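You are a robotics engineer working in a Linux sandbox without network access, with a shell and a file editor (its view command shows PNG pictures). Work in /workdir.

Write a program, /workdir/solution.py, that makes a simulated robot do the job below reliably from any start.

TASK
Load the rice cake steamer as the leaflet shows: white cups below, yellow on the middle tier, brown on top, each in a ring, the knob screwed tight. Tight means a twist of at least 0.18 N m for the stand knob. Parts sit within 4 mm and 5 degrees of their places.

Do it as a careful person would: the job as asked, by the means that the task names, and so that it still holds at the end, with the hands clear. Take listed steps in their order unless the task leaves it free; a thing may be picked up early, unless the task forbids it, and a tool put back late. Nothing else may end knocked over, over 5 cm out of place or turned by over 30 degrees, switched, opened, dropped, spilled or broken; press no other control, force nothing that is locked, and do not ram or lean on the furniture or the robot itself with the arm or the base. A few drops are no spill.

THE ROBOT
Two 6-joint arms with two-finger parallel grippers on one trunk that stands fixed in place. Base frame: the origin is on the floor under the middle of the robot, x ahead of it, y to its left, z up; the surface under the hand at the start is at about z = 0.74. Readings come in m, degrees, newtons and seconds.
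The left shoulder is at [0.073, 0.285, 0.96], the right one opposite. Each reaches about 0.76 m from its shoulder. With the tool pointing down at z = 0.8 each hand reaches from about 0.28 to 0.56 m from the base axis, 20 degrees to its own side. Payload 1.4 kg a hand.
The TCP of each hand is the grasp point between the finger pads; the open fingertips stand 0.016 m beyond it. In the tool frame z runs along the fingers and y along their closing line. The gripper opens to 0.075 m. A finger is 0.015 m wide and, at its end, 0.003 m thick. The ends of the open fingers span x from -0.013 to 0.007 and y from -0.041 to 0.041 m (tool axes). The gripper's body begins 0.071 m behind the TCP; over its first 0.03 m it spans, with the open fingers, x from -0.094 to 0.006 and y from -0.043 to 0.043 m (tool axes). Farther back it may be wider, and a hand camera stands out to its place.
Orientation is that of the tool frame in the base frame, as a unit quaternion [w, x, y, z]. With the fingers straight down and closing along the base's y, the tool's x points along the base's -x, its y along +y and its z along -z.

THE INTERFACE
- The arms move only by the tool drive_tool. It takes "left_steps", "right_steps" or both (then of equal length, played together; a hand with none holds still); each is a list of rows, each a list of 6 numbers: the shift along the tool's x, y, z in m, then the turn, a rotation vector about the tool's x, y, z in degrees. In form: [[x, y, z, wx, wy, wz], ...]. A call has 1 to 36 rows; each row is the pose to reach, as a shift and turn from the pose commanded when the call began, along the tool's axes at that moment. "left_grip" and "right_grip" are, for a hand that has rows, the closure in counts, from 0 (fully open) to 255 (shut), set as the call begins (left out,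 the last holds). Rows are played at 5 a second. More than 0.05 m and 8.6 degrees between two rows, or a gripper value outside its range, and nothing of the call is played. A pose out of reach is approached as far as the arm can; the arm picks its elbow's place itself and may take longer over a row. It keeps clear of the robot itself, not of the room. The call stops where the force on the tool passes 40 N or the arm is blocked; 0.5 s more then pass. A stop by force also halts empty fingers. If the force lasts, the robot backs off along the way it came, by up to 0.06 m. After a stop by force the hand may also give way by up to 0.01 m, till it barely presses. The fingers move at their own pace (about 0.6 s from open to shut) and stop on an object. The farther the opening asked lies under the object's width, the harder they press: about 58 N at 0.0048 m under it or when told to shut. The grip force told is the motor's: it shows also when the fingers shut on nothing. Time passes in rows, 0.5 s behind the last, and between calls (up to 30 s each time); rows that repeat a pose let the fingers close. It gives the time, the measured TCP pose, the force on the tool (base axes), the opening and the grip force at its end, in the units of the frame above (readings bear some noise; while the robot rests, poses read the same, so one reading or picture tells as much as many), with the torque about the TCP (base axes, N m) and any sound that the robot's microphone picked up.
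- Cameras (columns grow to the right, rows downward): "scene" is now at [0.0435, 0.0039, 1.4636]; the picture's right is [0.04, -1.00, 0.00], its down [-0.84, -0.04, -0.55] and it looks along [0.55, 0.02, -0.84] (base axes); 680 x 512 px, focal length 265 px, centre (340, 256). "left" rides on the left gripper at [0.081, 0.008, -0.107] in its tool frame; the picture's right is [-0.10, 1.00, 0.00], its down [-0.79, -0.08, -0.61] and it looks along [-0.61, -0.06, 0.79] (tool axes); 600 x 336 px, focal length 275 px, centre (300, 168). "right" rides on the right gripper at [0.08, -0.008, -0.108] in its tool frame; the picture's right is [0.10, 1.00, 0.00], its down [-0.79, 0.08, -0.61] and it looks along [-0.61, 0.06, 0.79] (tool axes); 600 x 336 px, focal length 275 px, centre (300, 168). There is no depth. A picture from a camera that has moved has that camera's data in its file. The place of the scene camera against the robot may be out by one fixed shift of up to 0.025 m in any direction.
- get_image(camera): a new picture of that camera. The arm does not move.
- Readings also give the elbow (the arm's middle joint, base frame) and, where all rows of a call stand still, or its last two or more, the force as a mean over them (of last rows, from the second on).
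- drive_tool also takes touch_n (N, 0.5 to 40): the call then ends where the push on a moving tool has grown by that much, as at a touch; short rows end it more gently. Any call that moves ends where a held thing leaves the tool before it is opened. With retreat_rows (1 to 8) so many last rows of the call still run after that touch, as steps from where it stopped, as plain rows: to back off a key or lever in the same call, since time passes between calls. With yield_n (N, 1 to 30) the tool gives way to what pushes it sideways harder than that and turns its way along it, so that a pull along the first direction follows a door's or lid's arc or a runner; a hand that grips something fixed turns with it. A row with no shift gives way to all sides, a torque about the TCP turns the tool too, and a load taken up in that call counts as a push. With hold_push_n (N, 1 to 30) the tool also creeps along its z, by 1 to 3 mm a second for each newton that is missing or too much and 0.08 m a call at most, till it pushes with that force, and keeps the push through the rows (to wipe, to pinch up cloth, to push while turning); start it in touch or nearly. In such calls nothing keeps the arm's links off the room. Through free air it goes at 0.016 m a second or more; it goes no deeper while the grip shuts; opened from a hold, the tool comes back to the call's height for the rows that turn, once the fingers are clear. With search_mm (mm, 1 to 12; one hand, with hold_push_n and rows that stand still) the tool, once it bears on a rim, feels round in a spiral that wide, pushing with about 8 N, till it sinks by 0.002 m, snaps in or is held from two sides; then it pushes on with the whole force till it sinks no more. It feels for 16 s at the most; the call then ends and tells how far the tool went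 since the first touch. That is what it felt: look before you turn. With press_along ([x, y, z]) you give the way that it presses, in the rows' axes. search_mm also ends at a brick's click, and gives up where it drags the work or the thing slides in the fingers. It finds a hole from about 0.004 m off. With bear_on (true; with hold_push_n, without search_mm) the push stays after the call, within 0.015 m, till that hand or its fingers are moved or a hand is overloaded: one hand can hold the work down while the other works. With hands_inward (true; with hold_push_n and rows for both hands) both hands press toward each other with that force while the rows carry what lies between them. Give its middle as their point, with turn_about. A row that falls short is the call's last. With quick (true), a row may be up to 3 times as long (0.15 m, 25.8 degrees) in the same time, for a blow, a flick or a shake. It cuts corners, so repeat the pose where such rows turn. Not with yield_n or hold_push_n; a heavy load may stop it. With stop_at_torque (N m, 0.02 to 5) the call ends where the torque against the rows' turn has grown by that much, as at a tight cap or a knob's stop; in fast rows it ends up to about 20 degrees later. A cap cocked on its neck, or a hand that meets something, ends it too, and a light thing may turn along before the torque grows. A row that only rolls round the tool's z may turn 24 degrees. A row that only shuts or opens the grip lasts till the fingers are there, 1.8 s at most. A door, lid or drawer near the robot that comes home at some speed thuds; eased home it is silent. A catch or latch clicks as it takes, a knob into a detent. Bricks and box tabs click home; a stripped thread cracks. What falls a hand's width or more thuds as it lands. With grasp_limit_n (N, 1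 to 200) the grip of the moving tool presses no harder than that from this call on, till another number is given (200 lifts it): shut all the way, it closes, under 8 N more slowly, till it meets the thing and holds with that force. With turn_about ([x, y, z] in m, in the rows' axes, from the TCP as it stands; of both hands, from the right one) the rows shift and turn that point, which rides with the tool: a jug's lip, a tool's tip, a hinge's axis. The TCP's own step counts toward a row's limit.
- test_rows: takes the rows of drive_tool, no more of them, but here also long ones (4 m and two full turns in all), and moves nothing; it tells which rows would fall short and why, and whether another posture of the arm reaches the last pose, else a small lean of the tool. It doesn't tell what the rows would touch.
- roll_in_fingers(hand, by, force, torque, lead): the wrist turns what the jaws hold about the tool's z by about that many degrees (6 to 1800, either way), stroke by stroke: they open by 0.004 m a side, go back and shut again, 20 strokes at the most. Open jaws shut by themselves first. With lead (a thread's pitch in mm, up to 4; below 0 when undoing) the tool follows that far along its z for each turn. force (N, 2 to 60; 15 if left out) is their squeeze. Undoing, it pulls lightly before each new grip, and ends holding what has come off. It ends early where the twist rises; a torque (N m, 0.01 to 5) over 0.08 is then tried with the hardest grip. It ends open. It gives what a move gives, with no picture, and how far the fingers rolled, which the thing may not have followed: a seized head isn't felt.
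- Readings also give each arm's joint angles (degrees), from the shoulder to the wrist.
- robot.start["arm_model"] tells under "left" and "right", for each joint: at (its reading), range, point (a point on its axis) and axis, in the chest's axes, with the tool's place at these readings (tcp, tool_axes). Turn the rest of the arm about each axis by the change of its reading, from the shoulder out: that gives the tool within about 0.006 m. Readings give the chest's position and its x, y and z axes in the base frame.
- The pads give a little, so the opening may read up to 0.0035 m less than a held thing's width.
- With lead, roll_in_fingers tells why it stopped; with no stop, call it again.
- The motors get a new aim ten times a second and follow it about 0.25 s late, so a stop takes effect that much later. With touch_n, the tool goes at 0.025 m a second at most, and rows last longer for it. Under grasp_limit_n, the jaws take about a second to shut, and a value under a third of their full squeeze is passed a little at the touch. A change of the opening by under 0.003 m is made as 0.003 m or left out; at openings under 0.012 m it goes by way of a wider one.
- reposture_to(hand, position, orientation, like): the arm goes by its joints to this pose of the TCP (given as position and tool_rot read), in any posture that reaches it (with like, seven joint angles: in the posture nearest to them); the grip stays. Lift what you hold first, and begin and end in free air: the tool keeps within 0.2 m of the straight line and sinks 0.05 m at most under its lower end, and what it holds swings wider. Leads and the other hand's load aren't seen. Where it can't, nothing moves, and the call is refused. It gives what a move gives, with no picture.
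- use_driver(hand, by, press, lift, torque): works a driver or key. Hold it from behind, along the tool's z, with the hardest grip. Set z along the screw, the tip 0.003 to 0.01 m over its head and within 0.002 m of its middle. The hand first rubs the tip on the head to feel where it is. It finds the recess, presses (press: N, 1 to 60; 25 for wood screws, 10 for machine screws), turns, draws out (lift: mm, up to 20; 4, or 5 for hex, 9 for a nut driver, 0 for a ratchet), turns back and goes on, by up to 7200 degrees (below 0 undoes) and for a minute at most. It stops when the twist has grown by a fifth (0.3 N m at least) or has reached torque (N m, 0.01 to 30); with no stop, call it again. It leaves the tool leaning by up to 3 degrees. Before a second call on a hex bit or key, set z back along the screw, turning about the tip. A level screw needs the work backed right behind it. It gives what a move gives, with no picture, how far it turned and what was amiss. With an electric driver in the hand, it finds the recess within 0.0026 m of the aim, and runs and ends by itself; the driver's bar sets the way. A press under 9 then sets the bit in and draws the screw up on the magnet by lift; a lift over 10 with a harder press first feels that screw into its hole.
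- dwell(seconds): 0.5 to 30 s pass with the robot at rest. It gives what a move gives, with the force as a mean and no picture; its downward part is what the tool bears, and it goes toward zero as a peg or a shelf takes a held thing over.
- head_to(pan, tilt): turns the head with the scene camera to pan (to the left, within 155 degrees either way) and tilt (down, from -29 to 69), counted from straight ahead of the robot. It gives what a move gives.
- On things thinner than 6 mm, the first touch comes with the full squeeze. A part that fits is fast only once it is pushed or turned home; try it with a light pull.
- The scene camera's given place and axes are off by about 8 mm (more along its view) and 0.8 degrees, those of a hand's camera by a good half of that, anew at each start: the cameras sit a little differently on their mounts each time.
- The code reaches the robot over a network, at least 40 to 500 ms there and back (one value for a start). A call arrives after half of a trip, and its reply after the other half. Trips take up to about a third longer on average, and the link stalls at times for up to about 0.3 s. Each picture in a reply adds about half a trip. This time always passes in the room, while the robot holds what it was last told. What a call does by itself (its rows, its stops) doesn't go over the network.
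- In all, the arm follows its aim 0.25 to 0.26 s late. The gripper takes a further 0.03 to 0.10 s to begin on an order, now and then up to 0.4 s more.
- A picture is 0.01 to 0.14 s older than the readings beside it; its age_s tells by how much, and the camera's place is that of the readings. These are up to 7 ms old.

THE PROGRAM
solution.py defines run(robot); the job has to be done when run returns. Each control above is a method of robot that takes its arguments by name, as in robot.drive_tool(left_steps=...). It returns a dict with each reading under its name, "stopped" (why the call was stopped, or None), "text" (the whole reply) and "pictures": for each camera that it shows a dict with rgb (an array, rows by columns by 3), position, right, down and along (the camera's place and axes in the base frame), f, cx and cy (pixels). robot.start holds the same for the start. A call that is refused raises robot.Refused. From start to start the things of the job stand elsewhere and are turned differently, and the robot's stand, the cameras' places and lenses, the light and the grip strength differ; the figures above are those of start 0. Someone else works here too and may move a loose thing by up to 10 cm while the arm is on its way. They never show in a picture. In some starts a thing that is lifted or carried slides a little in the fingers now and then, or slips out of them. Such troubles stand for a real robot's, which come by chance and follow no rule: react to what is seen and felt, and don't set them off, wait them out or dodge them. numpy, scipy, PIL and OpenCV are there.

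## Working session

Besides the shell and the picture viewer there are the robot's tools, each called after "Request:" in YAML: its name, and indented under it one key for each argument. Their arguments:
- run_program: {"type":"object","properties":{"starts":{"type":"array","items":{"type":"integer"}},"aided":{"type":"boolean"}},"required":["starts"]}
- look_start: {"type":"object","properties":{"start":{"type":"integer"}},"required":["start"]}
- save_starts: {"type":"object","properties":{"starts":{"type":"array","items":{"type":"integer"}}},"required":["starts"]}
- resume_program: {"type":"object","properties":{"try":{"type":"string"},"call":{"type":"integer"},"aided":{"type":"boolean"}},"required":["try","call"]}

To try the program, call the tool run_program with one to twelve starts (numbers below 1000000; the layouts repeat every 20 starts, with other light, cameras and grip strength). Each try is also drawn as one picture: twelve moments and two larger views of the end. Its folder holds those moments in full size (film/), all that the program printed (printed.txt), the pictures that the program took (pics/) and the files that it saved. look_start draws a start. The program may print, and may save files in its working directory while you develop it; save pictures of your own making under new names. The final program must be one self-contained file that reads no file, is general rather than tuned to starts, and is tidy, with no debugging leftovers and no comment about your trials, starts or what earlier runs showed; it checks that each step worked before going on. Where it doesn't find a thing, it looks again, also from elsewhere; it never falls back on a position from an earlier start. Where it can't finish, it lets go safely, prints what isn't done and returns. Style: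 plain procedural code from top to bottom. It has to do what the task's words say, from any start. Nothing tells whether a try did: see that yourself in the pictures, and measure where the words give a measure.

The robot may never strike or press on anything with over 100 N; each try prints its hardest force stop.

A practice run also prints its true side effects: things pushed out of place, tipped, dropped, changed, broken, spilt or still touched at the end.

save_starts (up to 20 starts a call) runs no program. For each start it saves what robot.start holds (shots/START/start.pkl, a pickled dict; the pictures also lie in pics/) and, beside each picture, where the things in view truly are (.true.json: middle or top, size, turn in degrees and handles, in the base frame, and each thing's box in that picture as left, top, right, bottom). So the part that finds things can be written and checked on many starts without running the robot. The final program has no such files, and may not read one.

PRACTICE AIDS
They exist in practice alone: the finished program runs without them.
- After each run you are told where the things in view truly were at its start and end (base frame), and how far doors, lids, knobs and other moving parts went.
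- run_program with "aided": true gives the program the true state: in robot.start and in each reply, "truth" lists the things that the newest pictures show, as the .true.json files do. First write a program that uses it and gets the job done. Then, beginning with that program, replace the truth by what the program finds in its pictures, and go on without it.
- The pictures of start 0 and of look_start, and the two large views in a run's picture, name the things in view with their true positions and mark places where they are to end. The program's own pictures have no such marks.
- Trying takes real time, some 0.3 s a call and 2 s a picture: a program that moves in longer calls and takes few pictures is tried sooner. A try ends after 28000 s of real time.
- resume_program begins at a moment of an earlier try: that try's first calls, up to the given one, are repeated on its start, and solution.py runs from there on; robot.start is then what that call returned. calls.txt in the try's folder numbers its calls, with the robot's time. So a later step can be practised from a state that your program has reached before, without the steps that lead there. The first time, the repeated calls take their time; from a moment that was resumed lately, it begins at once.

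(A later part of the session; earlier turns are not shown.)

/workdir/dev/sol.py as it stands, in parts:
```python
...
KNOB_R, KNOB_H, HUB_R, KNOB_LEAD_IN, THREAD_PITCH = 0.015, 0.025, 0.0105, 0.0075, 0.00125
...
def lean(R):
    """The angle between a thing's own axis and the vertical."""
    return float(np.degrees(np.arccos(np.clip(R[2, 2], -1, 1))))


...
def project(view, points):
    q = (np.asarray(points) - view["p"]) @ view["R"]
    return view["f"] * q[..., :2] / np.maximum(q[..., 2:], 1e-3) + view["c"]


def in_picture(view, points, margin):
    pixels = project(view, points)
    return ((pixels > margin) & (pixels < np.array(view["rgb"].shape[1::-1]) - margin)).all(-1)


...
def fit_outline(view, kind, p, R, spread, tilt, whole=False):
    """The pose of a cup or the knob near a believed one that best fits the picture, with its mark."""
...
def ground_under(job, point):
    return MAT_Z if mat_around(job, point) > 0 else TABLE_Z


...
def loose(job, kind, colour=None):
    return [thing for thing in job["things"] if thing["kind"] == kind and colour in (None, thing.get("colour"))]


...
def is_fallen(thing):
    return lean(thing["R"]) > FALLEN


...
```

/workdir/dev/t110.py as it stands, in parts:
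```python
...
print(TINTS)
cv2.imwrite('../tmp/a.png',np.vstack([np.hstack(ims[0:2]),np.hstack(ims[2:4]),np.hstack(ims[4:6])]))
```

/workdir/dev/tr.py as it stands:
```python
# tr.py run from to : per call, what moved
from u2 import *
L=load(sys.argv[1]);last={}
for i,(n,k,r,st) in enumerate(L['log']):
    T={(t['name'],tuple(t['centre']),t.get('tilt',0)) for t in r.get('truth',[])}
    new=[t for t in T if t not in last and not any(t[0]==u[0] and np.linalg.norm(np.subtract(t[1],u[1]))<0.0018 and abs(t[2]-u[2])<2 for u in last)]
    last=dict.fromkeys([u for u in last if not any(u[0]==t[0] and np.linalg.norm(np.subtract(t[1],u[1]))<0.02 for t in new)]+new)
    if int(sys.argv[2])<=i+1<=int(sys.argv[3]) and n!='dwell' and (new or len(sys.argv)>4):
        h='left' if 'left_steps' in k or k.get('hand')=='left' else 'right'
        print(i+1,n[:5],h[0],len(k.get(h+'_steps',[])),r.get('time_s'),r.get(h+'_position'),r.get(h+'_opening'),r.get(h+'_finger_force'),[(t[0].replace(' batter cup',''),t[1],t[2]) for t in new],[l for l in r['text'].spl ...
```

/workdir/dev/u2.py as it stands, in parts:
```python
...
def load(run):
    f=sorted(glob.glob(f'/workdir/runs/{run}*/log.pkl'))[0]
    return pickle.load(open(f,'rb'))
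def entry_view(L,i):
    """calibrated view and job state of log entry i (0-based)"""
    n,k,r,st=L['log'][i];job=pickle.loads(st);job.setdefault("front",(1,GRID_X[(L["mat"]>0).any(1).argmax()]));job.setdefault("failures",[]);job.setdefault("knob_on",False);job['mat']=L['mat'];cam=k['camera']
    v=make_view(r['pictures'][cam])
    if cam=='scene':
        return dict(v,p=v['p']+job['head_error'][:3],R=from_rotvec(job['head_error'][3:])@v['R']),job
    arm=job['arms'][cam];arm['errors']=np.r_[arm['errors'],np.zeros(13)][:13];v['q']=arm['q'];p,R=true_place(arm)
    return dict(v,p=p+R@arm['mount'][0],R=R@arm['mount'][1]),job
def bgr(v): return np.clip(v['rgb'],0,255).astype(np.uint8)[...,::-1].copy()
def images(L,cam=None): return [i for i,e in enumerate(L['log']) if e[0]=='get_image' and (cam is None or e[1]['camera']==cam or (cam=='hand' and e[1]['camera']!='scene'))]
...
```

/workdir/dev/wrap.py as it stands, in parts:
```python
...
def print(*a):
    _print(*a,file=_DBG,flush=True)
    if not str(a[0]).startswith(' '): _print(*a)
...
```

View /workdir/tmp/a.png

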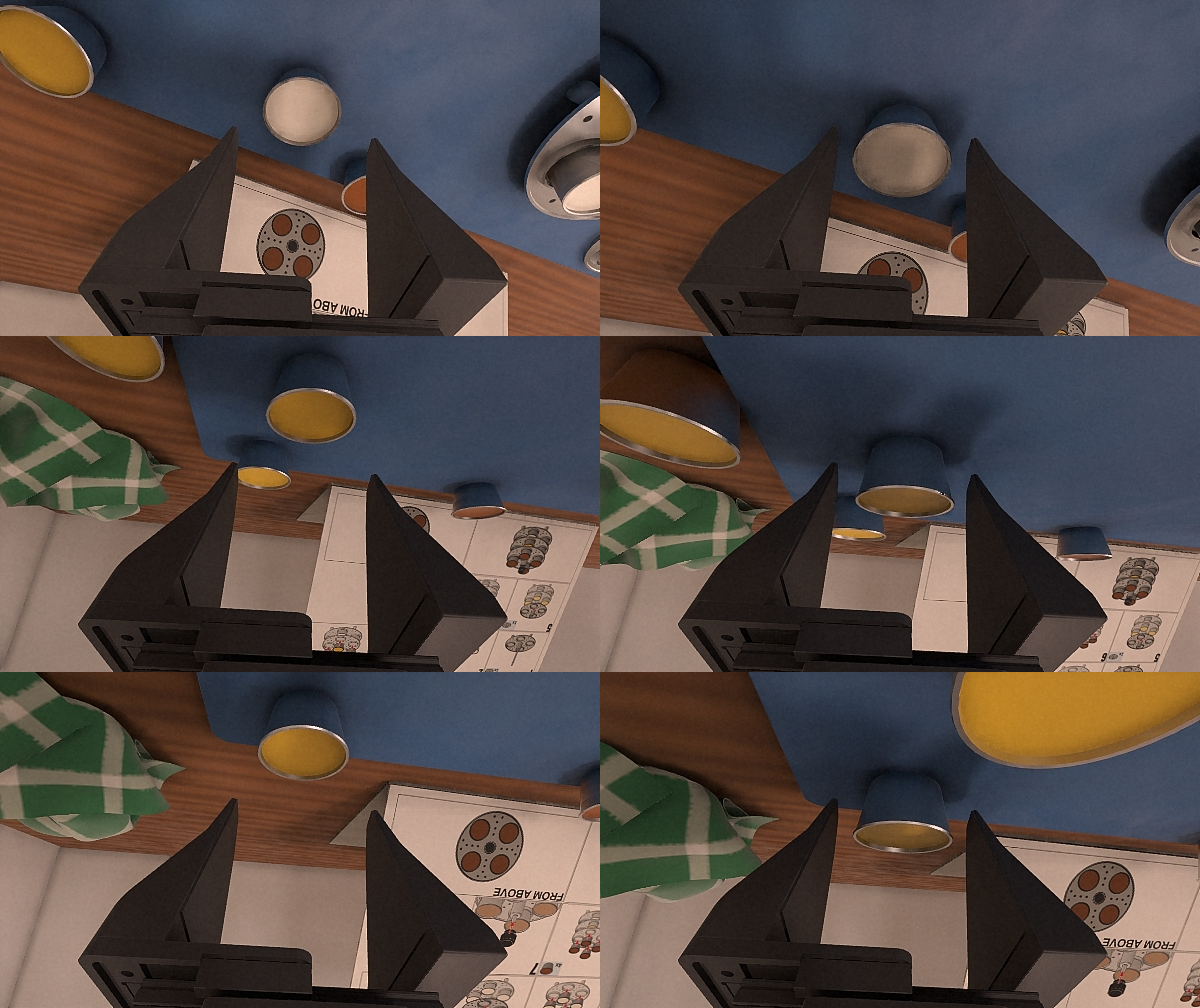

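```bash
cd /workdir; sed -n '/\[467\]/,/\[625\]/p' runs/051_start198/debug.txt | grep -v 'plan_stroke\|see_top True\|notice fresh' | cut -c1-160 | head -130
```

```text
  [467] see_again  False 0.35 [-0.3 -1.3 -0.6] lean 19.8
  [467] take FAILED (2.2s)
  [470] survey True n=1 missing [] (3.0s)
  [470] plan_move None (0.0s)
  [470] righting_grip left [0.283 0.122 0.77 ] lean 19 -> [-6. -1.  2.] 0.36 (0.0s)
  [470] righting_grip right [0.283 0.122 0.77 ] lean 19 -> [174.  -4.  -2.] 0.65 (0.0s)
  [470] crosswise_grip left -> [-38.   0.   0.] 0.028 (0.0s)
  [470] crosswise_grip right -> [17.  0.  0.] 0.032 (0.0s)
  [474] see_again  False 0.36 [-4.6 -0.7  1.2] lean 18.6
  [474] take FAILED (1.7s)
  [478] survey True n=1 missing [] (3.1s)
  [478] plan_move None (0.0s)
  [478] righting_grip left [0.283 0.122 0.77 ] lean 19 -> [-6. -1.  2.] 0.37 (0.0s)
  [478] righting_grip right [0.283 0.122 0.77 ] lean 19 -> [-6. -1.  2.] 0.52 (0.0s)
  [478] crosswise_grip left -> [-38.   0.   0.] 0.028 (0.0s)
  [478] crosswise_grip right -> [17.  0.  0.] 0.028 (0.0s)
  [481] see_again  False 0.34 [-4.6 -0.5  0.8] lean 19.5
  [481] take FAILED (3.4s)
  [484] survey True n=1 missing [] (3.0s)
  [484] plan_move None (0.0s)
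  [484] righting_grip left [0.283 0.122 0.77 ] lean 19 -> [-6. -1.  2.] 0.36 (0.0s)
  [484] righting_grip right [0.283 0.122 0.77 ] lean 19 -> [174.  -4.  -2.] 0.29 (0.0s)
  [484] crosswise_grip left -> [-38.   0.   0.] 0.028 (0.0s)
  [484] crosswise_grip right -> [24.  0.  0.] 0.026 (0.0s)
  [487] see_again  False 0.37 [-0.2 -1.6 -1. ] lean 19.4
  [487] take FAILED (2.1s)
  [490] survey True n=1 missing [] (2.9s)
  [490] plan_move None (0.0s)
  [490] righting_grip left [0.283 0.122 0.77 ] lean 19 -> [22. -7. -8.] 0.30 (0.0s)
  [490] righting_grip right [0.283 0.122 0.77 ] lean 19 -> [174.  -4.  -2.] 0.29 (0.0s)
  [490] crosswise_grip left -> [-38.   0.   0.] 0.025 (0.0s)
  [490] crosswise_grip right -> [24.  0.  0.] 0.025 (0.0s)
  [493] see_again  True 0.34 [ 0.6 -1.8 -5.8] lean 15.6
  [494] take FAILED (0.6s)
  [494] plan_move None (0.0s)
  [494] righting_grip left [0.283 0.12  0.764] lean 16 -> [-6.  0.  2.] 0.06 (0.0s)
  [494] righting_grip right [0.283 0.12  0.764] lean 16 -> [0. 1. 0.] 0.14 (0.0s)
  [494] crosswise_grip left -> [-91.   0.   0.] -0.011 (0.0s)
  [494] crosswise_grip right -> [92.  0.  0.] -0.011 (0.0s)
  [499] see_again  False 0.36 [0.1 1.1 0.1] lean 14.8
  [499] take FAILED (3.3s)
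  [502] survey True n=1 missing [] (3.1s)
  [502] plan_move None (0.0s)
  [502] righting_grip left [0.283 0.122 0.77 ] lean 19 -> [-35.   1.  11.] 0.23 (0.0s)
  [502] righting_grip right [0.283 0.122 0.77 ] lean 19 -> [174.  -4.  -2.] 0.26 (0.0s)
  [502] crosswise_grip left -> [-38.   0.   0.] 0.022 (0.0s)
  [502] crosswise_grip right -> [32.  0.  0.] 0.022 (0.0s)
  [506] see_again  False 0.31 [-4.7 -0.7  0.2] lean 19.5
  [506] take FAILED (1.6s)
  [510] survey True n=1 missing [] (3.1s)
  [510] plan_move None (0.0s)
  [510] righting_grip left [0.283 0.122 0.77 ] lean 19 -> [-35.   1.  11.] 0.23 (0.0s)
  [510] righting_grip right [0.283 0.122 0.77 ] lean 19 -> [-34.  -4.  11.] 0.16 (0.0s)
  [510] crosswise_grip left -> [-38.   0.   0.] 0.022 (0.0s)
  [510] crosswise_grip right -> [32.  0.  0.] 0.020 (0.0s)
  [514] see_again  False 0.35 [-1.5 -2.   0.4] lean 16.0
  [514] take FAILED (1.9s)
  [518] survey True n=1 missing [] (3.4s)
  [518] plan_move None (0.0s)
  [518] righting_grip left [0.283 0.122 0.77 ] lean 19 -> [-152.    3.    9.] 0.21 (0.0s)
  [518] righting_grip right [0.283 0.122 0.77 ] lean 19 -> [-34.  -4.  11.] 0.16 (0.0s)
  [518] crosswise_grip left -> [-151.    0.    0.] 0.018 (0.0s)
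  [518] crosswise_grip right -> [32.  0.  0.] 0.020 (0.0s)
  [523] see_again  False 0.32 [-6.1 -2.5  1.2] lean 19.2
  [523] take FAILED (2.5s)
  [528] survey True n=1 missing [] (3.4s)
  [528] plan_move None (0.0s)
  [528] righting_grip left [0.283 0.122 0.77 ] lean 19 -> [-6. -1.  2.] 0.14 (0.0s)
  [528] righting_grip right [0.283 0.122 0.77 ] lean 19 -> [-34.  -4.  11.] 0.18 (0.0s)
  [528] crosswise_grip left -> [-68.   0.   0.] 0.016 (0.0s)
  [528] crosswise_grip right -> [32.  0.  0.] 0.021 (0.0s)
  [531] see_again  True 0.30 [ 0.3 -1.  -3.6] lean 17.0
  [532] straight True off [-1.3 -2.5 11.4] room 23.4 (0.0s)
  [534] see_again  False 0.29 [ 3.2 -0.6  0. ] lean 17.3
  [534] find_fallen_knob 0.39 [0.284 0.12  0.756] dir 0 lean 94 (2.3s)
  [535] take FAILED (3.2s)
  [538] survey True n=1 missing [] (2.9s)
  [538] righting_grip left [0.296 0.12  0.755] lean 94 -> [ 1.  1. -6.] 0.00 (0.0s)
  [538] righting_grip right [0.296 0.12  0.755] lean 94 -> [-180.   -6.    0.] 0.00 (0.0s)
  [538] crosswise_grip left -> [-91.   0.   0.] 0.027 (0.0s)
  [538] crosswise_grip right -> [92.  0.  0.] 0.027 (0.0s)
  [542] see_again  False 0.27 [-5.3 -0.3 -0.4] lean 102.9
  [542] take FAILED (1.9s)
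  [546] survey True n=1 missing [] (2.9s)
  [546] plan_move None (0.0s)
  [546] righting_grip left [0.283 0.123 0.77 ] lean 19 -> [-6. -1.  2.] 0.13 (0.0s)
  [546] righting_grip right [0.283 0.123 0.77 ] lean 19 -> [174.  -4.  -2.] 0.11 (0.0s)
  [546] crosswise_grip left -> [44.  0.  0.] 0.016 (0.0s)
  [546] crosswise_grip right -> [32.  0.  0.] 0.016 (0.0s)
  [549] see_again  False 0.38 [-0.9 -2.5  0.1] lean 19.6
  [549] take FAILED (1.9s)
  [552] survey True n=1 missing [] (3.3s)
  [552] plan_move None (0.0s)
  [552] righting_grip left [0.283 0.122 0.77 ] lean 19 -> [22. -7. -8.] 0.11 (0.0s)
  [552] righting_grip right [0.283 0.122 0.77 ] lean 19 -> [174.  -4.  -2.] 0.10 (0.0s)
  [552] crosswise_grip left -> [-68.   0.   0.] 0.014 (0.0s)
  [552] crosswise_grip right -> [32.  0.  0.] 0.016 (0.0s)
  [555] see_again  True 0.34 [-1.2 -1.9 -1.5] lean 17.0
  [558] see_again  False 0.28 [ 0.2 -0.7  1.3] lean 17.7
  [559] take FAILED (1.9s)
  [562] survey True n=1 missing [] (3.1s)
  [562] plan_move None (0.0s)
  [562] righting_grip left [0.283 0.122 0.77 ] lean 19 -> [-35.   1.  11.] 0.09 (0.0s)
  [562] righting_grip right [0.283 0.122 0.77 ] lean 19 -> [146.   4. -11.] 0.11 (0.0s)
  [562] crosswise_grip left -> [-68.   0.   0.] 0.013 (0.0s)
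  [562] crosswise_grip right -> [32.  0.  0.] 0.016 (0.0s)
  [566] see_again  False 0.32 [-6.8 -1.4  5.6] lean 19.1
  [566] take FAILED (1.7s)
  [570] survey True n=1 missing [] (3.3s)
  [570] plan_move None (0.0s)
  [570] righting_grip left [0.283 0.122 0.77 ] lean 19 -> [-35.   1.  11.] 0.09 (0.0s)
  [570] righting_grip right [0.283 0.122 0.77 ] lean 19 -> [174.  -4.  -2.] 0.10 (0.0s)
  [570] crosswise_grip left -> [-68.   0.   0.] 0.013 (0.0s)
  [570] crosswise_grip right -> [32.  0.  0.] 0.015 (0.0s)
  [574] see_again  False 0.29 [-3.8 -1.6 -0.1] lean 18.5
  [574] take FAILED (1.5s)
  [578] survey True n=1 missing [] (3.2s)
  [578] plan_move None (0.0s)
  [578] righting_grip left [0.283 0.122 0.77 ] lean 19 -> [-35.   1.  11.] 0.09 (0.0s)
  [578] righting_grip right [0.283 0.122 0.77 ] lean 19 -> [-6. -1.  2.] 0.07 (0.0s)
  [578] crosswise_grip left -> [-68.   0.   0.] 0.013 (0.0s)
  [578] crosswise_grip right -> [32.  0.  0.] 0.013 (0.0s)
  [582] see_again  False 0.37 [-1.8 -1.6  0.9] lean 18.3
  [582] take FAILED (2.1s)
  [586] survey True n=1 missing [] (2.5s)
  [586] plan_move None (0.0s)
  [586] righting_grip left [0.283 0.122 0.77 ] lean 19 -> [-152.    3.   10.] 0.07 (0.0s)
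  [586] righting_grip right [0.283 0.122 0.77 ] lean 19 -> [-6. -1.  2.] 0.07 (0.0s)
  [586] crosswise_grip left -> [-68.   0.   0.] 0.012 (0.0s)
  [586] crosswise_grip right -> [32.  0.  0.] 0.013 (0.0s)
```

```bash
cd /workdir; awk -F'[][]' '$2>=470 && $2<=560' runs/051_start199/debug.txt | grep -v 'plan_stroke\|see_top True\|notice fresh' | cut -c1-160 | head -70; cd dev; python3 tr.py 051_start199 470 560
```

```text
  [470] check_ring True 0.52 [-0.8 -0.1 -1.2] lean 1.2 (0.1s)
  [470] check_ring True 0.55 [-0.5 -0.8 -1.6] lean 1.6 (0.0s)
  [470] check_ring True 0.58 [-2.2  1.3  0.6] lean 1.1 (0.0s)
  [470] check_ring True 0.62 [-2.   0.4  0.2] lean 1.2 (0.0s)
  [470] fill_rings True (6.2s)
  [470] plan_move None (0.0s)
  [470] righting_grip left [0.274 0.241 0.77 ] lean 21 -> [ 0. -4.  1.] 0.80 (0.0s)
  [470] righting_grip right [0.274 0.241 0.77 ] lean 21 -> [-32.  -8.  13.] 0.19 (0.0s)
  [470] crosswise_grip left -> [-23.   0.   0.] 0.035 (0.0s)
  [470] crosswise_grip right -> [-52. -30.  -0.] 0.015 (0.0s)
  [473] see_again  True 0.31 [ 1.7 -3.4 -8.2] lean 20.0
  [474] straight True off [-4.4  3.6  9.3] room 36.5 (0.0s)
  [476] see_again  False 0.29 [1.1 1.8 2.2] lean 20.4
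  [477] take FAILED (2.1s)
  [480] survey True n=1 missing [] (2.6s)
  [480] plan_move None (0.0s)
  [480] righting_grip left [0.274 0.241 0.77 ] lean 21 -> [ 0. -4.  0.] 0.42 (0.0s)
  [480] righting_grip right [0.274 0.241 0.77 ] lean 21 -> [-32.  -7.  13.] 0.20 (0.0s)
  [480] crosswise_grip left -> [-30.   0.   0.] 0.030 (0.0s)
  [480] crosswise_grip right -> [-52. -30.  -0.] 0.014 (0.0s)
  [483] see_again  True 0.40 [  5.1  -3.5 -10. ] lean 8.8
  [484] take FAILED (0.7s)
  [484] plan_move None (1.9s)
  [484] righting_grip left [0.279 0.237 0.76 ] lean 9 -> [ 0. -1.  0.] -0.09 (0.0s)
  [484] righting_grip right [0.279 0.237 0.76 ] lean 9 -> [145.  48.  -9.] -0.30 (0.0s)
  [484] crosswise_grip left -> [-91.   0.   0.] -0.046 (0.0s)
  [484] crosswise_grip right -> [-52. -30.  -0.] -0.057 (0.0s)
  [484] plan_move None (1.9s)
  [484] righting_grip left [0.279 0.237 0.76 ] lean 9 -> [ 0. -1.  0.] -0.09 (0.0s)
  [484] righting_grip right [0.279 0.237 0.76 ] lean 9 -> [145.  48.  -9.] -0.28 (0.0s)
  [484] crosswise_grip left -> [-91.   0.   0.] -0.046 (0.0s)
  [484] crosswise_grip right -> [-52. -30.  -0.] -0.057 (0.0s)
  [487] survey True n=1 missing [] (2.7s)
  [487] plan_move None (0.0s)
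  [487] righting_grip left [0.274 0.241 0.77 ] lean 16 -> [ 28. -10.  -7.] 0.32 (0.0s)
  [487] righting_grip right [0.274 0.241 0.77 ] lean 16 -> [-39.  -9.  12.] 0.21 (0.0s)
  [487] crosswise_grip left -> [-30.   0.   0.] 0.025 (0.0s)
  [487] crosswise_grip right -> [-52. -30.  -0.] 0.014 (0.0s)
  [490] see_again  True 0.38 [ 1.8 -2.2 -6.5] lean 13.2
  [491] take FAILED (0.8s)
  [491] plan_move None (0.0s)
  [491] righting_grip left [0.276 0.239 0.764] lean 13 -> [ 12. -27.  -0.] 0.05 (0.0s)
  [491] righting_grip right [0.276 0.239 0.764] lean 13 -> [-41.  -2.  11.] -0.19 (0.0s)
  [491] crosswise_grip left -> [-75.   0.   0.] -0.017 (0.0s)
  [491] crosswise_grip right -> [-52. -30.  -0.] -0.027 (0.0s)
  [495] see_again  True 0.45 [-3.1  0.1  5.6] lean 8.9
  [498] see_again  True 0.46 [ 0.5  0.5 -1.7] lean 7.1
  [507] trim True n=9 from [-5.3  1.1] z 0.0 to [-3.9  1. ]
  [513] see_again held True 0.50 [-0.2 -0.   2. ] lean 2.6
  [516] sink n=1 off [-1.   0.6 -1.2]
  [518] set_down [0.36 0.24 0.75] [ 19. -30.  -0.] lean 2
  [518] plan_move left knob [0.355 0.241 0.775] take [-11.  20.] leave [-19.  20.] ring post (0.1s)
  [521] see_again  True 0.44 [ 3.4 -3.6 -4.4] lean 2.5
  [522] drive_tool stopped in row 7 (left hand): the force on the tool passed its limit at 40 N (the readings are from after the stop); the commanded pose is no
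  [522] straight False off [-6.   1.5  3.7] room 31.0 (0.0s)
  [523] drive_tool None ['stops so far: 1, the hardest at 40 N']
  [523] take FAILED (0.5s)
  [523] plan_move left knob [0.358 0.237 0.771] take [ 18. -20.] leave [ 94. -20.] ring post (0.1s)
  [524] reposture_to None ['stops so far: 1, the hardest at 40 N']
  [525] drive_tool None ['stops so far: 1, the hardest at 40 N']
  [526] dwell None ['stops so far: 1, the hardest at 40 N']
  [527] see_again  True 0.44 [-4.   2.6 -0.2] lean 4.9
  [528] drive_tool None ['stops so far: 1, the hardest at 40 N']
  [529] dwell None ['stops so far: 1, the hardest at 40 N']
  [530] see_again  True 0.40 [ 1.1  0.1 -2.5] lean 7.1
  [531] drive_tool None ['stops so far: 1, the hardest at 40 N']
  [532] drive_tool None ['stops so far: 1, the hardest at 40 N']
  [533] drive_tool None ['stops so far: 1, the hardest at 40 N']
  [534] drive_tool None ['stops so far: 1, the hardest at 40 N']
  [535] drive_tool None ['stops so far: 1, the hardest at 40 N']
511 drive l 8 900.6 [0.2672, 0.238, 0.809] 0.0283 36.0 [('stand knob', (0.275, 0.24, 0.805), 0)] []
514 drive l 8 907.1 [0.355, 0.2379, 0.8159] 0.0283 36.0 [('stand knob', (0.362, 0.238, 0.813), 2)] []
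515 drive l 7 909.1 [0.3515, 0.2366, 0.7758] 0.0283 36.2 [('stand knob', (0.359, 0.239, 0.773), 2)] []
516 drive l 7 911.1 [0.3469, 0.2377, 0.7692] 0.0283 35.7 [('stand knob', (0.355, 0.239, 0.766), 3)] []
517 drive l 4 912.5 [0.3473, 0.2378, 0.77] 0.0524 0.1 [('stand knob', (0.354, 0.238, 0.762), 0)] []
540 drive l 8 949.0 [0.3493, 0.2356, 0.8108] 0.0283 36.3 [('stand knob', (0.355, 0.238, 0.806), 0)] []
541 drive l 21 954.0 [0.532, 0.1281, 0.9561] 0.0283 35.9 [('stand knob', (0.533, 0.135, 0.949), 1)] []
544 drive l 6 957.2 [0.5301, 0.1341, 0.9448] 0.0283 36.0 [('stand knob', (0.53, 0.138, 0.935), 8)] []
545 drive l 5 958.8 [0.5264, 0.1325, 0.9439] 0.0283 36.5 [('stand knob', (0.527, 0.137, 0.935), 7)] []
546 drive l 6 960.6 [0.5514, 0.1283, 0.9527] 0.0283 36.0 [('stand knob', (0.553, 0.133, 0.943), 14)] []
547 drive l 6 962.4 [0.5279, 0.1315, 0.9525] 0.0283 36.7 [('stand knob', (0.529, 0.138, 0.944), 7)] []
550 drive l 5 965.5 [0.5303, 0.1303, 0.9425] 0.0283 36.3 [('stand knob', (0.531, 0.137, 0.934), 7)] []
551 drive l 5 967.1 [0.5283, 0.1317, 0.9431] 0.0283 36.6 [('stand knob', (0.529, 0.136, 0.934), 7)] []
552 drive l 6 968.9 [0.5498, 0.1281, 0.9501] 0.0283 36.2 [('stand knob', (0.551, 0.133, 0.94), 12)] []
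553 drive l 6 970.7 [0.5286, 0.132, 0.9523] 0.0283 36.5 [('stand knob', (0.529, 0.137, 0.944), 6)] []
556 drive l 6 973.9 [0.5297, 0.1286, 0.9418] 0.0283 36.7 [('stand knob', (0.531, 0.135, 0.932), 6)] []
558 drive l 7 977.5 [0.5293, 0.1281, 0.9296] 0.0283 36.1 [('stand knob', (0.53, 0.134, 0.922), 6)] []
```

```bash
cd /workdir; cat parts/00_head.py; cat dev/tr.py; cat dev/mont.py; cat > dev/t111.py <<'E'
from u2 import *
ims=[]
for run,lo,hi in (('051_start198',460,625),('051_start199',470,525)):
    L=load(run)
    for i in images(L,'hand'):
        if lo<i<hi:
            v,job=entry_view(L,i);im=bgr(v)
            ks=loose(job,'knob')
            if not ks: continue
            t=ks[0]
            u=project(v,t['p'][None])[0].astype(int)
            if not in_picture(v,t['p'][None],8)[0]: continue
            x0=np.clip(u[0]-60,0,480);y0=np.clip(u[1]-60,0,216)
            c=cv2.resize(np.clip(im[y0:y0+120,x0:x0+120]*1.6,0,255).astype(np.uint8),(200,200),interpolation=cv2.INTER_CUBIC)
            cv2.putText(c,str(i+1),(2,14),0,0.5,(0,255,255),1)
            ims.append(c)
    tr=[t for t in L['log'][lo][2].get('truth',[]) if 'knob' in t['name']] if isinstance(L['log'][lo][2],dict) else None
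    print(tr)
while len(ims)%7: ims.append(np.zeros_like(ims[0]))
cv2.imwrite('../tmp/a.png',np.vstack([np.hstack(ims[i:i+7]) for i in range(0,len(ims),7)]))
E
cd dev; python3 t111.py
```

```text
"""Load the rice cake steamer: white cups, tier, yellow cups, tier, brown cups, knob.

Lengths are in metres and angles in degrees. A pose is [x, y, z, heading, tilt, side]:
at zero angles the fingers point down and the hand's camera is on the robot's side.
"""
import cv2
import numpy as np
from scipy import ndimage
from scipy.optimize import least_squares, minimize
from scipy.spatial.transform import Rotation

# The robot.
HANDS = ("left", "right")
SHOULDER = {"left": np.array([0.06, 0.3, 0.96]), "right": np.array([0.06, -0.3, 0.96])}
UPPER_ARM, FOREARM, WRIST_LINK = 0.264, np.array([0.245, 0.0, 0.06]), 0.074
WRIST_TO_TCP = np.array([0.044, 0.0, 0.1664])
WRIST_BODY = np.array([(x, y, z) for x in (0.04, 0.06, 0.085)
                       for y, z in ((-0.03, 0), (-0.02, -0.025), (0, -0.033), (0.02, -0.025), (0.03, 0))]
                      + [(0.085, y, z) for y in (-0.03, -0.01, 0.01, 0.03) for z in (0.02, 0.04, 0.06, 0.08)])
JOINT_LOW = np.array([-140.0, -85.0, 29.0, -86.0, -85.0, -116.0])
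JOINT_HIGH = np.array([140.0, 115.0, 170.0, 86.0, 85.0, 116.0])
JOINT_LAG = np.array([[-0.42, -1.55, -0.95, -0.75, -0.75, -0.65], [0.42, 1.2, 0.63, 0.65, 0.75, 0.7]])
JOINT_SOFTNESS = np.array([0.72, 0.85, 0.85, 4.6, 4.6, 4.6])
JOINT_GIVE = np.array([0.5, 0.06, 0.02, 0.06, 0.14, 0.1])
STRAIGHT_ELBOW, FULL_OPENING = 13.8, 0.075
FINGERTIPS = np.array([[0.0055, 0.0388, 0.016], [0.0055, -0.0388, 0.016]])
# What an arm's errors are likely to be: six joint offsets, two sags and the two tilts of its foot.
USUAL_ERRORS = np.array([0, 0, 0, 0, 0, 0, 0.45, 0.7, 0, 0])
ERROR_SPREADS = np.array([1, 0.8, 1, 4, 4, 4, 0.2, 0.3, 0.7, 0.7])
PARK = {"left": np.array([0.09, 0.51, 0.99, 80.0, 0.0, 0.0]),
        "right": np.array([0.25, -0.37, 0.99, -10.0, 0.0, 0.0])}
WORKPLACE = {"left": np.array([0.4, 0.15]), "right": np.array([0.4, -0.15])}
POLAR_SCALE = np.array([1, 0.007, 1, 0.002, 0.002, 0.002])
DOWN = np.diag([-1.0, 1.0, -1.0])
UP = np.array([0.0, 0.0, 1.0])

# The parts. A plate's heights count from its upper face.
TABLE_Z, MAT_Z = 0.74, 0.75
PLATE_R, PLATE_THICK, STAND_PLATE_H, TIER_PITCH = 0.0825, 0.003, 0.021, 0.042
SLEEVE_R, SLEEVE_H, POST_R, POST_TOP = 0.011, 0.039, 0.004, 0.909
RING_AT, RING_H = 0.052, 0.005
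CUP_R, CUP_H, FOOT_R = 0.024, 0.028, 0.0188
KNOB_R, KNOB_H, HUB_R, KNOB_LEAD_IN, THREAD_PITCH = 0.015, 0.025, 0.0105, 0.0075, 0.00125
HOLES = np.array([[r * np.cos(np.radians(a + 90 * k)), r * np.sin(np.radians(a + 90 * k)), 0.0]
                  for k in range(4)
                  for r, a in ((0.030, 0), (0.044, 0), (0.058, 0), (0.070, 8), (0.070, -8))])
# Outlines: the rim's radius and half width, the side's two ends (radius, depth) and the side's weight.
OUTLINES = {"cup": (0.0232, 0.0008, (0.0221, 0.007), (0.0193, 0.025), 0.6),
            "knob": (0.01235, 0.0, (0.0145, 0.004), (0.0145, 0.016), 1.15)}
KNOB_DEPTHS = np.linspace(0, KNOB_H, 14)
KNOB_RADII = np.interp(KNOB_DEPTHS, [0, 0.003, 0.016, 0.02], [0.01235, 0.0147, 0.0147, HUB_R])
COLOURS = ("white", "yellow", "brown")
# The batters' tints, log(red / green) and log(green / blue), from pale with glare to full.
TINTS = np.linspace([[0.0, 0.04], [0.12, 0.45], [0.27, 0.14]], [[0.12, 0.15], [0.26, 1.2], [0.57, 0.66]], 6)
HEIGHTS = {"cup": CUP_H, "knob": KNOB_H, "tier": PLATE_THICK}
RADII = {"cup": (CUP_R, FOOT_R), "knob": (KNOB_R, HUB_R), "tier": (PLATE_R, PLATE_R)}
WIDTHS = {"cup": 0.046, "knob": 0.028, "tier": 0.02, "stand": 0.007}
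WEIGHTS = {"cup": 0.4, "knob": 0.2, "tier": 3.0, "stand": 4.0}
SURE, FAIR, FAINT = 0.46, 0.38, 0.27
LEANING, FALLEN, KNOB_LYING, UPTURNED, SIDE_ON = 12, 45, 82, 135, 0.18

# Gripping.
GRIP_POINT, HOVER = np.array([-0.004, 0.0, 0.0]), 0.045
TILTS, HEADINGS = np.arange(-30, 41, 5.0), np.arange(-135, 136, 7.5)
OPENINGS = {"cup": 0.068, "knob": 0.052, "tier": 0.046, "stand": 0.04}
GRIP_HEIGHTS = {"cup": 0.0, "knob": -0.007, "tier": 0.031}
CARRY_SLANTS = {"cup": 10, "knob": 30, "tier": 30}
GRIP_FORCES, GRIP_STIFFNESS = {"cup": 20, "knob": 40, "tier": 200}, 12000
# Where to feel for the post: most of all along the hand's heading, the way in which its camera judges worst.
PROBES = 0.0028 * np.array([[0, 0, 0], [0, 0, 0], [-1, 0, 0], [1, 0, 0],
                            [0, 1, 0], [0, -1, 0], [-2, 0, 0], [2, 0, 0]])

# The knob's last twist (N m, read with the joints' friction in it) and the push that keeps the stand still (N).
TWIST_AIM, TWIST_ENOUGH, TWIST_PRESS = 0.44, 0.33, 20

# Room to keep out of, as cylinders (x, y, radius, top), while it is not known where things stand.
ANY_LOOSE_THING, ANYTHING = (0.4, 0.0, 1.0, MAT_Z + 0.05), (0.4, 0.0, 1.0, POST_TOP + 0.021)

# The grid on which the table is mapped.
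GRID = 0.002
GRID_X, GRID_Y = np.arange(0.12, 0.9, GRID), np.arange(-0.6, 0.86, GRID)


# tr.py run from to : per call, what moved
from u2 import *
L=load(sys.argv[1]);last={}
for i,(n,k,r,st) in enumerate(L['log']):
    T={(t['name'],tuple(t['centre']),t.get('tilt',0)) for t in r.get('truth',[])}
    new=[t for t in T if t not in last and not any(t[0]==u[0] and np.linalg.norm(np.subtract(t[1],u[1]))<0.0018 and abs(t[2]-u[2])<2 for u in last)]
    last=dict.fromkeys([u for u in last if not any(u[0]==t[0] and np.linalg.norm(np.subtract(t[1],u[1]))<0.02 for t in new)]+new)
    if int(sys.argv[2])<=i+1<=int(sys.argv[3]) and n!='dwell' and (new or len(sys.argv)>4):
        h='left' if 'left_steps' in k or k.get('hand')=='left' else 'right'
        print(i+1,n[:5],h[0],len(k.get(h+'_steps',[])),r.get('time_s'),r.get(h+'_position'),r.get(h+'_opening'),r.get(h+'_finger_force'),[(t[0].replace(' batter cup',''),t[1],t[2]) for t in new],[l for l in r['text'].split('\n') if 'heard' in l or 'stopped' in l][:1])
import sys,cv2,numpy as np
def mont(ims,cols,out='/workdir/tmp/a.png',scale=1):
    ims=[cv2.imread(i) if isinstance(i,str) else i for i in ims]
    h=max(i.shape[0] for i in ims);w=max(i.shape[1] for i in ims)
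    ims=[cv2.copyMakeBorder(i,0,h-i.shape[0],0,w-i.shape[1],0) for i in ims]
    while len(ims)%cols: ims.append(ims[0]*0)
    m=np.vstack([np.hstack(ims[i:i+cols]) for i in range(0,len(ims),cols)])
    if scale!=1: m=cv2.resize(m,None,fx=scale,fy=scale,interpolation=cv2.INTER_CUBIC if scale>1 else cv2.INTER_AREA)
    cv2.imwrite(out,m)
if __name__=='__main__': mont(sys.argv[4:],int(sys.argv[2]),sys.argv[1],float(sys.argv[3]))
[{'name': 'stand knob', 'centre': [0.282, 0.119, 0.762], 'size': [0.03, 0.03, 0.025], 'yaw': 113.0, 'tilt': 0, 'foot_top_z': [0.75, 0.775]}]
[{'name': 'stand knob', 'centre': [0.272, 0.239, 0.762], 'size': [0.03, 0.03, 0.025], 'yaw': -108.0, 'tilt': 0, 'foot_top_z': [0.75, 0.775]}]
```

View /workdir/tmp/a.png

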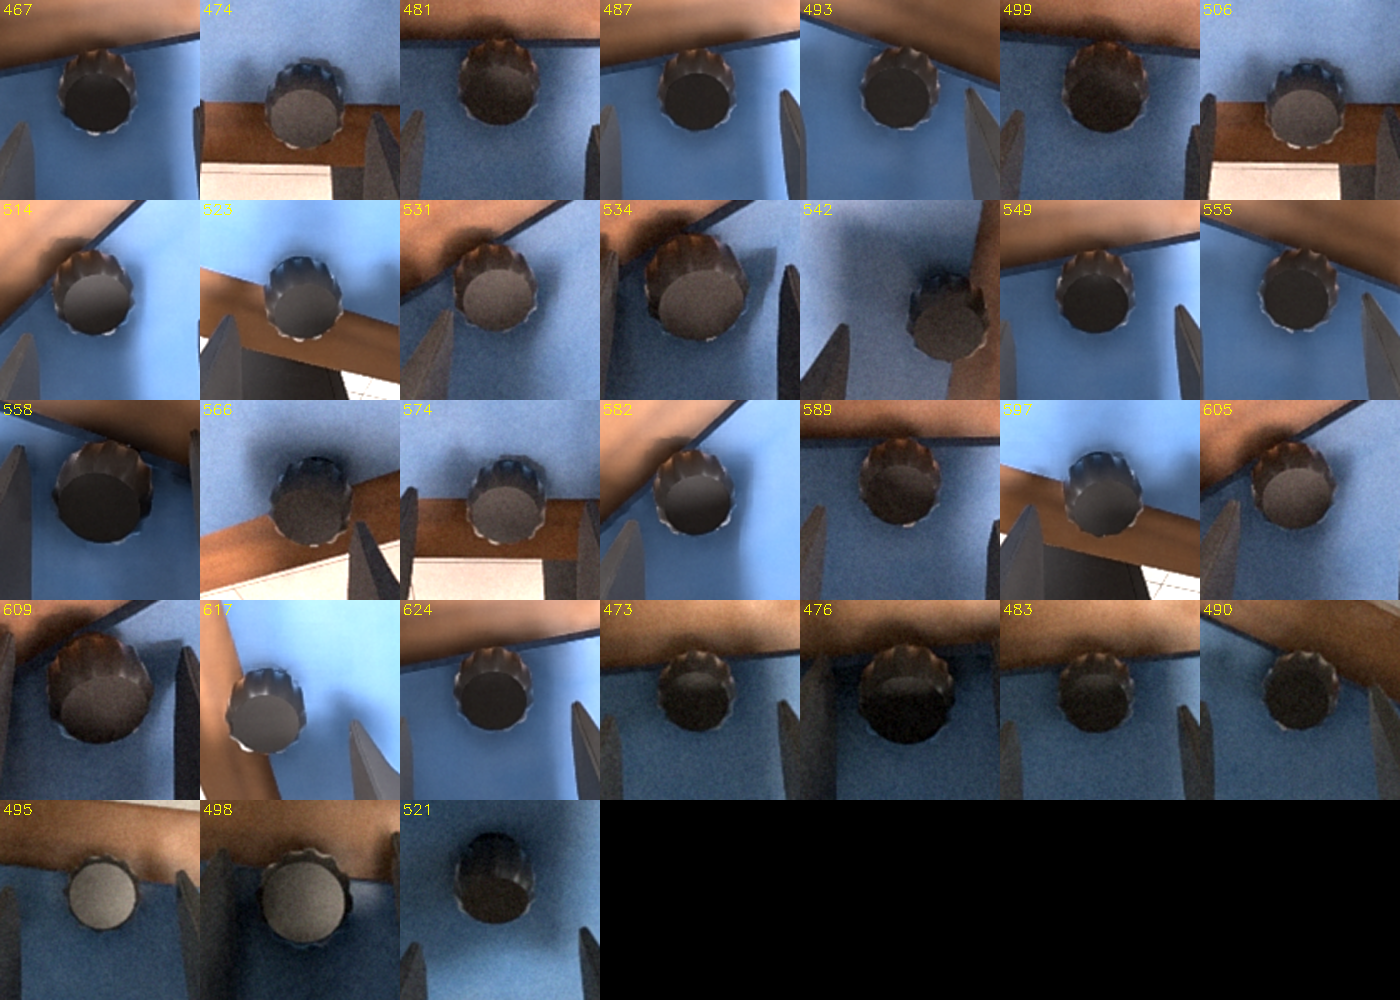

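```bash
cd /workdir; cat > dev/t112.py <<'E'
from u2 import *
for f in sorted(glob.glob('/workdir/shots/*/pics/*scene.true.json'),key=lambda f:int(f.split('/')[3]))[:20]:
    T=json.load(open(f));T=T if isinstance(T,list) else T.get('things',T)
    print(f.split('/')[3],[(t['centre'],t.get('tilt')) for t in T if 'knob' in t['name']],end='; ')
print()
for run,lo,hi,true in (('051_start198',460,625,[.282,.119,.775]),('051_start199',470,500,[.272,.239,.775])):
    L=load(run)
    for i in images(L,'hand'):
        if lo<i<hi:
            v,job=entry_view(L,i)
            ks=loose(job,'knob')
            if not ks or is_fallen(ks[0]): continue
            t=ks[0]
            if not in_picture(v,t['p'][None],8)[0]: continue
            out=[]
            for R,tilt in ((t['R'],4),(t['R'],12),(np.eye(3),4),(np.eye(3),12)):
                p=t['p'] if R is t['R'] else np.r_[t['p'][:2],ground_under(job,t['p'])+KNOB_H]
                s=fit_outline(v,'knob',p,R,[.007,.007,.004],tilt)
                w=fit_outline(v,'knob',s['p'],s['R'],0.004,4,whole=True)
                out.append('%.2f/%.2f l%4.1f z%5.1f'%(s['mark'],w['mark'],lean(w['R']),1000*(w['p'][2]-true[2])))
            print(i+1,'lean0 %4.1f'%lean(t['R']),' | '.join(out),flush=True)
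E
cd dev; python3 t112.py; grep -n "def ground_under" -A8 ../parts/*.py
```

```text
0 [([0.351, -0.075, 0.762], 0)]; 1 [([0.375, 0.311, 0.762], 0)]; 2 [([0.236, 0.182, 0.762], 0)]; 3 [([0.335, 0.23, 0.762], 0)]; 4 [([0.277, 0.172, 0.762], 0)]; 5 [([0.292, 0.226, 0.762], 0)]; 6 [([0.336, 0.216, 0.762], 0)]; 7 [([0.257, 0.332, 0.762], 0)]; 8 [([0.267, 0.009, 0.762], 0)]; 9 [([0.222, 0.066, 0.762], 0)]; 10 [([0.304, 0.125, 0.762], 0)]; 11 [([0.258, 0.205, 0.762], 0)]; 12 [([0.285, 0.225, 0.762], 0)]; 13 [([0.284, 0.262, 0.762], 0)]; 14 [([0.333, 0.359, 0.762], 0)]; 15 [([0.378, 0.183, 0.762], 0)]; 16 [([0.367, 0.039, 0.762], 0)]; 17 [([0.367, 0.269, 0.762], 0)]; 18 [([0.282, 0.119, 0.762], 0)]; 19 [([0.272, 0.239, 0.762], 0)]; 
467 lean0 19.4 0.35/0.32 l19.1 z -6.0 | 0.49/0.46 l 4.0 z -3.9 | 0.49/0.46 l 6.9 z -0.7 | 0.49/0.45 l 7.1 z -0.5
474 lean0 19.4 0.36/0.28 l18.5 z -2.8 | 0.46/0.35 l 5.8 z  0.7 | 0.45/0.35 l 3.4 z  0.2 | 0.46/0.35 l 5.8 z  0.7
481 lean0 19.4 0.34/0.45 l 9.4 z -1.0 | 0.43/0.51 l 2.4 z -2.7 | 0.44/0.51 l 2.4 z -1.5 | 0.45/0.51 l 2.9 z -1.4
487 lean0 19.4 0.37/0.33 l19.0 z -6.6 | 0.54/0.47 l 2.9 z -4.6 | 0.54/0.47 l 3.1 z -3.3 | 0.54/0.46 l 4.0 z -2.0
493 lean0 19.2 0.41/0.34 l15.6 z-10.6 | 0.48/0.47 l 4.9 z -2.9 | 0.48/0.46 l 5.1 z -1.6 | 0.49/0.46 l 5.5 z -1.1
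499 lean0 15.6 0.36/0.36 l13.6 z-10.6 | 0.37/0.37 l11.3 z-10.7 | 0.46/0.46 l 0.8 z -1.0 | 0.46/0.46 l 0.8 z -1.1
506 lean0 19.3 0.31/0.29 l19.6 z -2.1 | 0.45/0.34 l 6.0 z  2.0 | 0.44/0.36 l 0.5 z  6.0 | 0.45/0.34 l 6.0 z  2.0
514 lean0 19.5 0.35/0.41 l15.1 z  1.0 | 0.46/0.46 l 1.4 z -4.0 | 0.47/0.47 l 1.9 z -2.0 | 0.47/0.46 l 2.3 z -1.9
523 lean0 19.3 0.32/0.34 l19.5 z -4.0 | 0.43/0.40 l 4.7 z  0.6 | 0.42/0.40 l 4.0 z -0.0 | 0.43/0.40 l 4.2 z  0.1
531 lean0 19.2 0.40/0.30 l17.0 z -8.4 | 0.53/0.48 l 1.5 z -2.4 | 0.54/0.48 l 1.4 z -1.1 | 0.54/0.48 l 2.4 z -1.1
534 lean0 17.0 0.29/0.28 l17.0 z -8.8 | 0.45/0.44 l 1.4 z -1.8 | 0.48/0.43 l 1.7 z -0.8 | 0.48/0.43 l 1.8 z -0.8
549 lean0 19.4 0.38/0.33 l19.2 z -5.5 | 0.49/0.47 l 3.0 z -4.4 | 0.50/0.48 l 5.1 z -1.3 | 0.50/0.47 l 5.6 z -1.1
555 lean0 19.5 0.38/0.34 l17.0 z -6.4 | 0.48/0.47 l 4.7 z -3.0 | 0.49/0.45 l 6.4 z -0.9 | 0.49/0.45 l 6.2 z -1.1
558 lean0 17.0 0.29/0.45 l17.2 z  1.6 | 0.47/0.45 l 5.3 z -0.1 | 0.46/0.45 l 5.3 z -0.2 | 0.47/0.45 l 5.5 z  0.1
566 lean0 19.4 0.32/0.31 l18.8 z  0.6 | 0.37/0.38 l 2.8 z -3.5 | 0.36/0.39 l 1.6 z -0.8 | 0.38/0.38 l 2.3 z -0.7
574 lean0 19.4 0.29/0.31 l18.4 z -4.4 | 0.44/0.34 l 9.2 z  0.1 | 0.42/0.35 l 2.1 z  0.5 | 0.44/0.34 l 9.1 z  0.8
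582 lean0 19.4 0.37/0.43 l12.3 z -0.7 | 0.37/0.43 l12.7 z -0.2 | 0.45/0.46 l 3.8 z -1.2 | 0.45/0.46 l 3.7 z -1.1
589 lean0 19.4 0.38/0.29 l19.5 z-14.5 | 0.41/0.45 l 0.6 z -4.3 | 0.43/0.43 l 2.7 z -0.8 | 0.45/0.41 l 4.9 z -0.0
597 lean0 19.4 0.38/0.33 l 9.5 z  2.7 | 0.41/0.43 l 4.0 z  0.3 | 0.40/0.42 l 3.8 z  0.2 | 0.41/0.43 l 4.0 z  0.1
605 lean0 19.5 0.40/0.34 l19.8 z -6.1 | 0.54/0.48 l 1.4 z -2.9 | 0.55/0.49 l 1.3 z -2.2 | 0.55/0.50 l 2.4 z -1.2
609 lean0 19.8 0.27/0.42 l18.6 z  1.4 | 0.46/0.44 l 2.3 z -2.0 | 0.45/0.45 l 1.8 z -1.4 | 0.46/0.44 l 2.5 z -0.9
624 lean0 19.5 0.40/0.47 l 2.8 z -2.8 | 0.52/0.50 l 3.1 z -4.8 | 0.52/0.50 l 3.1 z -4.4 | 0.51/0.50 l 5.1 z -1.7
473 lean0 20.5 0.44/0.31 l20.0 z-12.7 | 0.49/0.45 l 7.4 z -4.1 | 0.46/0.46 l 2.6 z -2.2 | 0.49/0.45 l 7.6 z -1.7
476 lean0 20.0 0.29/0.28 l19.9 z-10.7 | 0.38/0.37 l 7.1 z-12.3 | 0.38/0.45 l 1.4 z -3.1 | 0.40/0.47 l 2.4 z -3.7
483 lean0 21.2 0.45/0.40 l 8.8 z-14.7 | 0.45/0.49 l 3.8 z -4.1 | 0.46/0.48 l 3.2 z -2.2 | 0.47/0.47 l 4.2 z -2.2
490 lean0 16.0 0.44/0.38 l13.2 z-11.2 | 0.46/0.48 l 2.8 z -5.0 | 0.46/0.48 l 1.3 z -5.0 | 0.45/0.48 l 2.2 z -3.3
495 lean0 13.2 0.69/0.45 l 8.9 z -5.5 | 0.70/0.44 l10.4 z -5.6 | 0.67/0.45 l 2.5 z -5.0 | 0.69/0.46 l 7.6 z -6.4
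498 lean0  8.9 0.57/0.46 l 7.1 z -7.3 | 0.59/0.46 l 3.9 z -7.5 | 0.59/0.44 l 0.7 z -6.7 | 0.62/0.45 l 7.1 z -5.1
../parts/50_calib.py:37:def ground_under(job, point):
../parts/50_calib.py-38-    return MAT_Z if mat_around(job, point) > 0 else TABLE_Z
../parts/50_calib.py-39-
../parts/50_calib.py-40-
../parts/50_calib.py-41-def steel_discs(job, view, count):
../parts/50_calib.py-42-    """The rough middles of the plates: grey discs on a coloured ground."""
../parts/50_calib.py-43-    image = table_map(view, MAT_Z + 0.01)
../parts/50_calib.py-44-    bright = image.mean(2) > 0.75 * np.median(image.mean(2)[job["mat"] > 0])
../parts/50_calib.py-45-    grey = ((abs(warmth(image) - job["cast"]) < 0.3) & bright).astype(np.float32)
```

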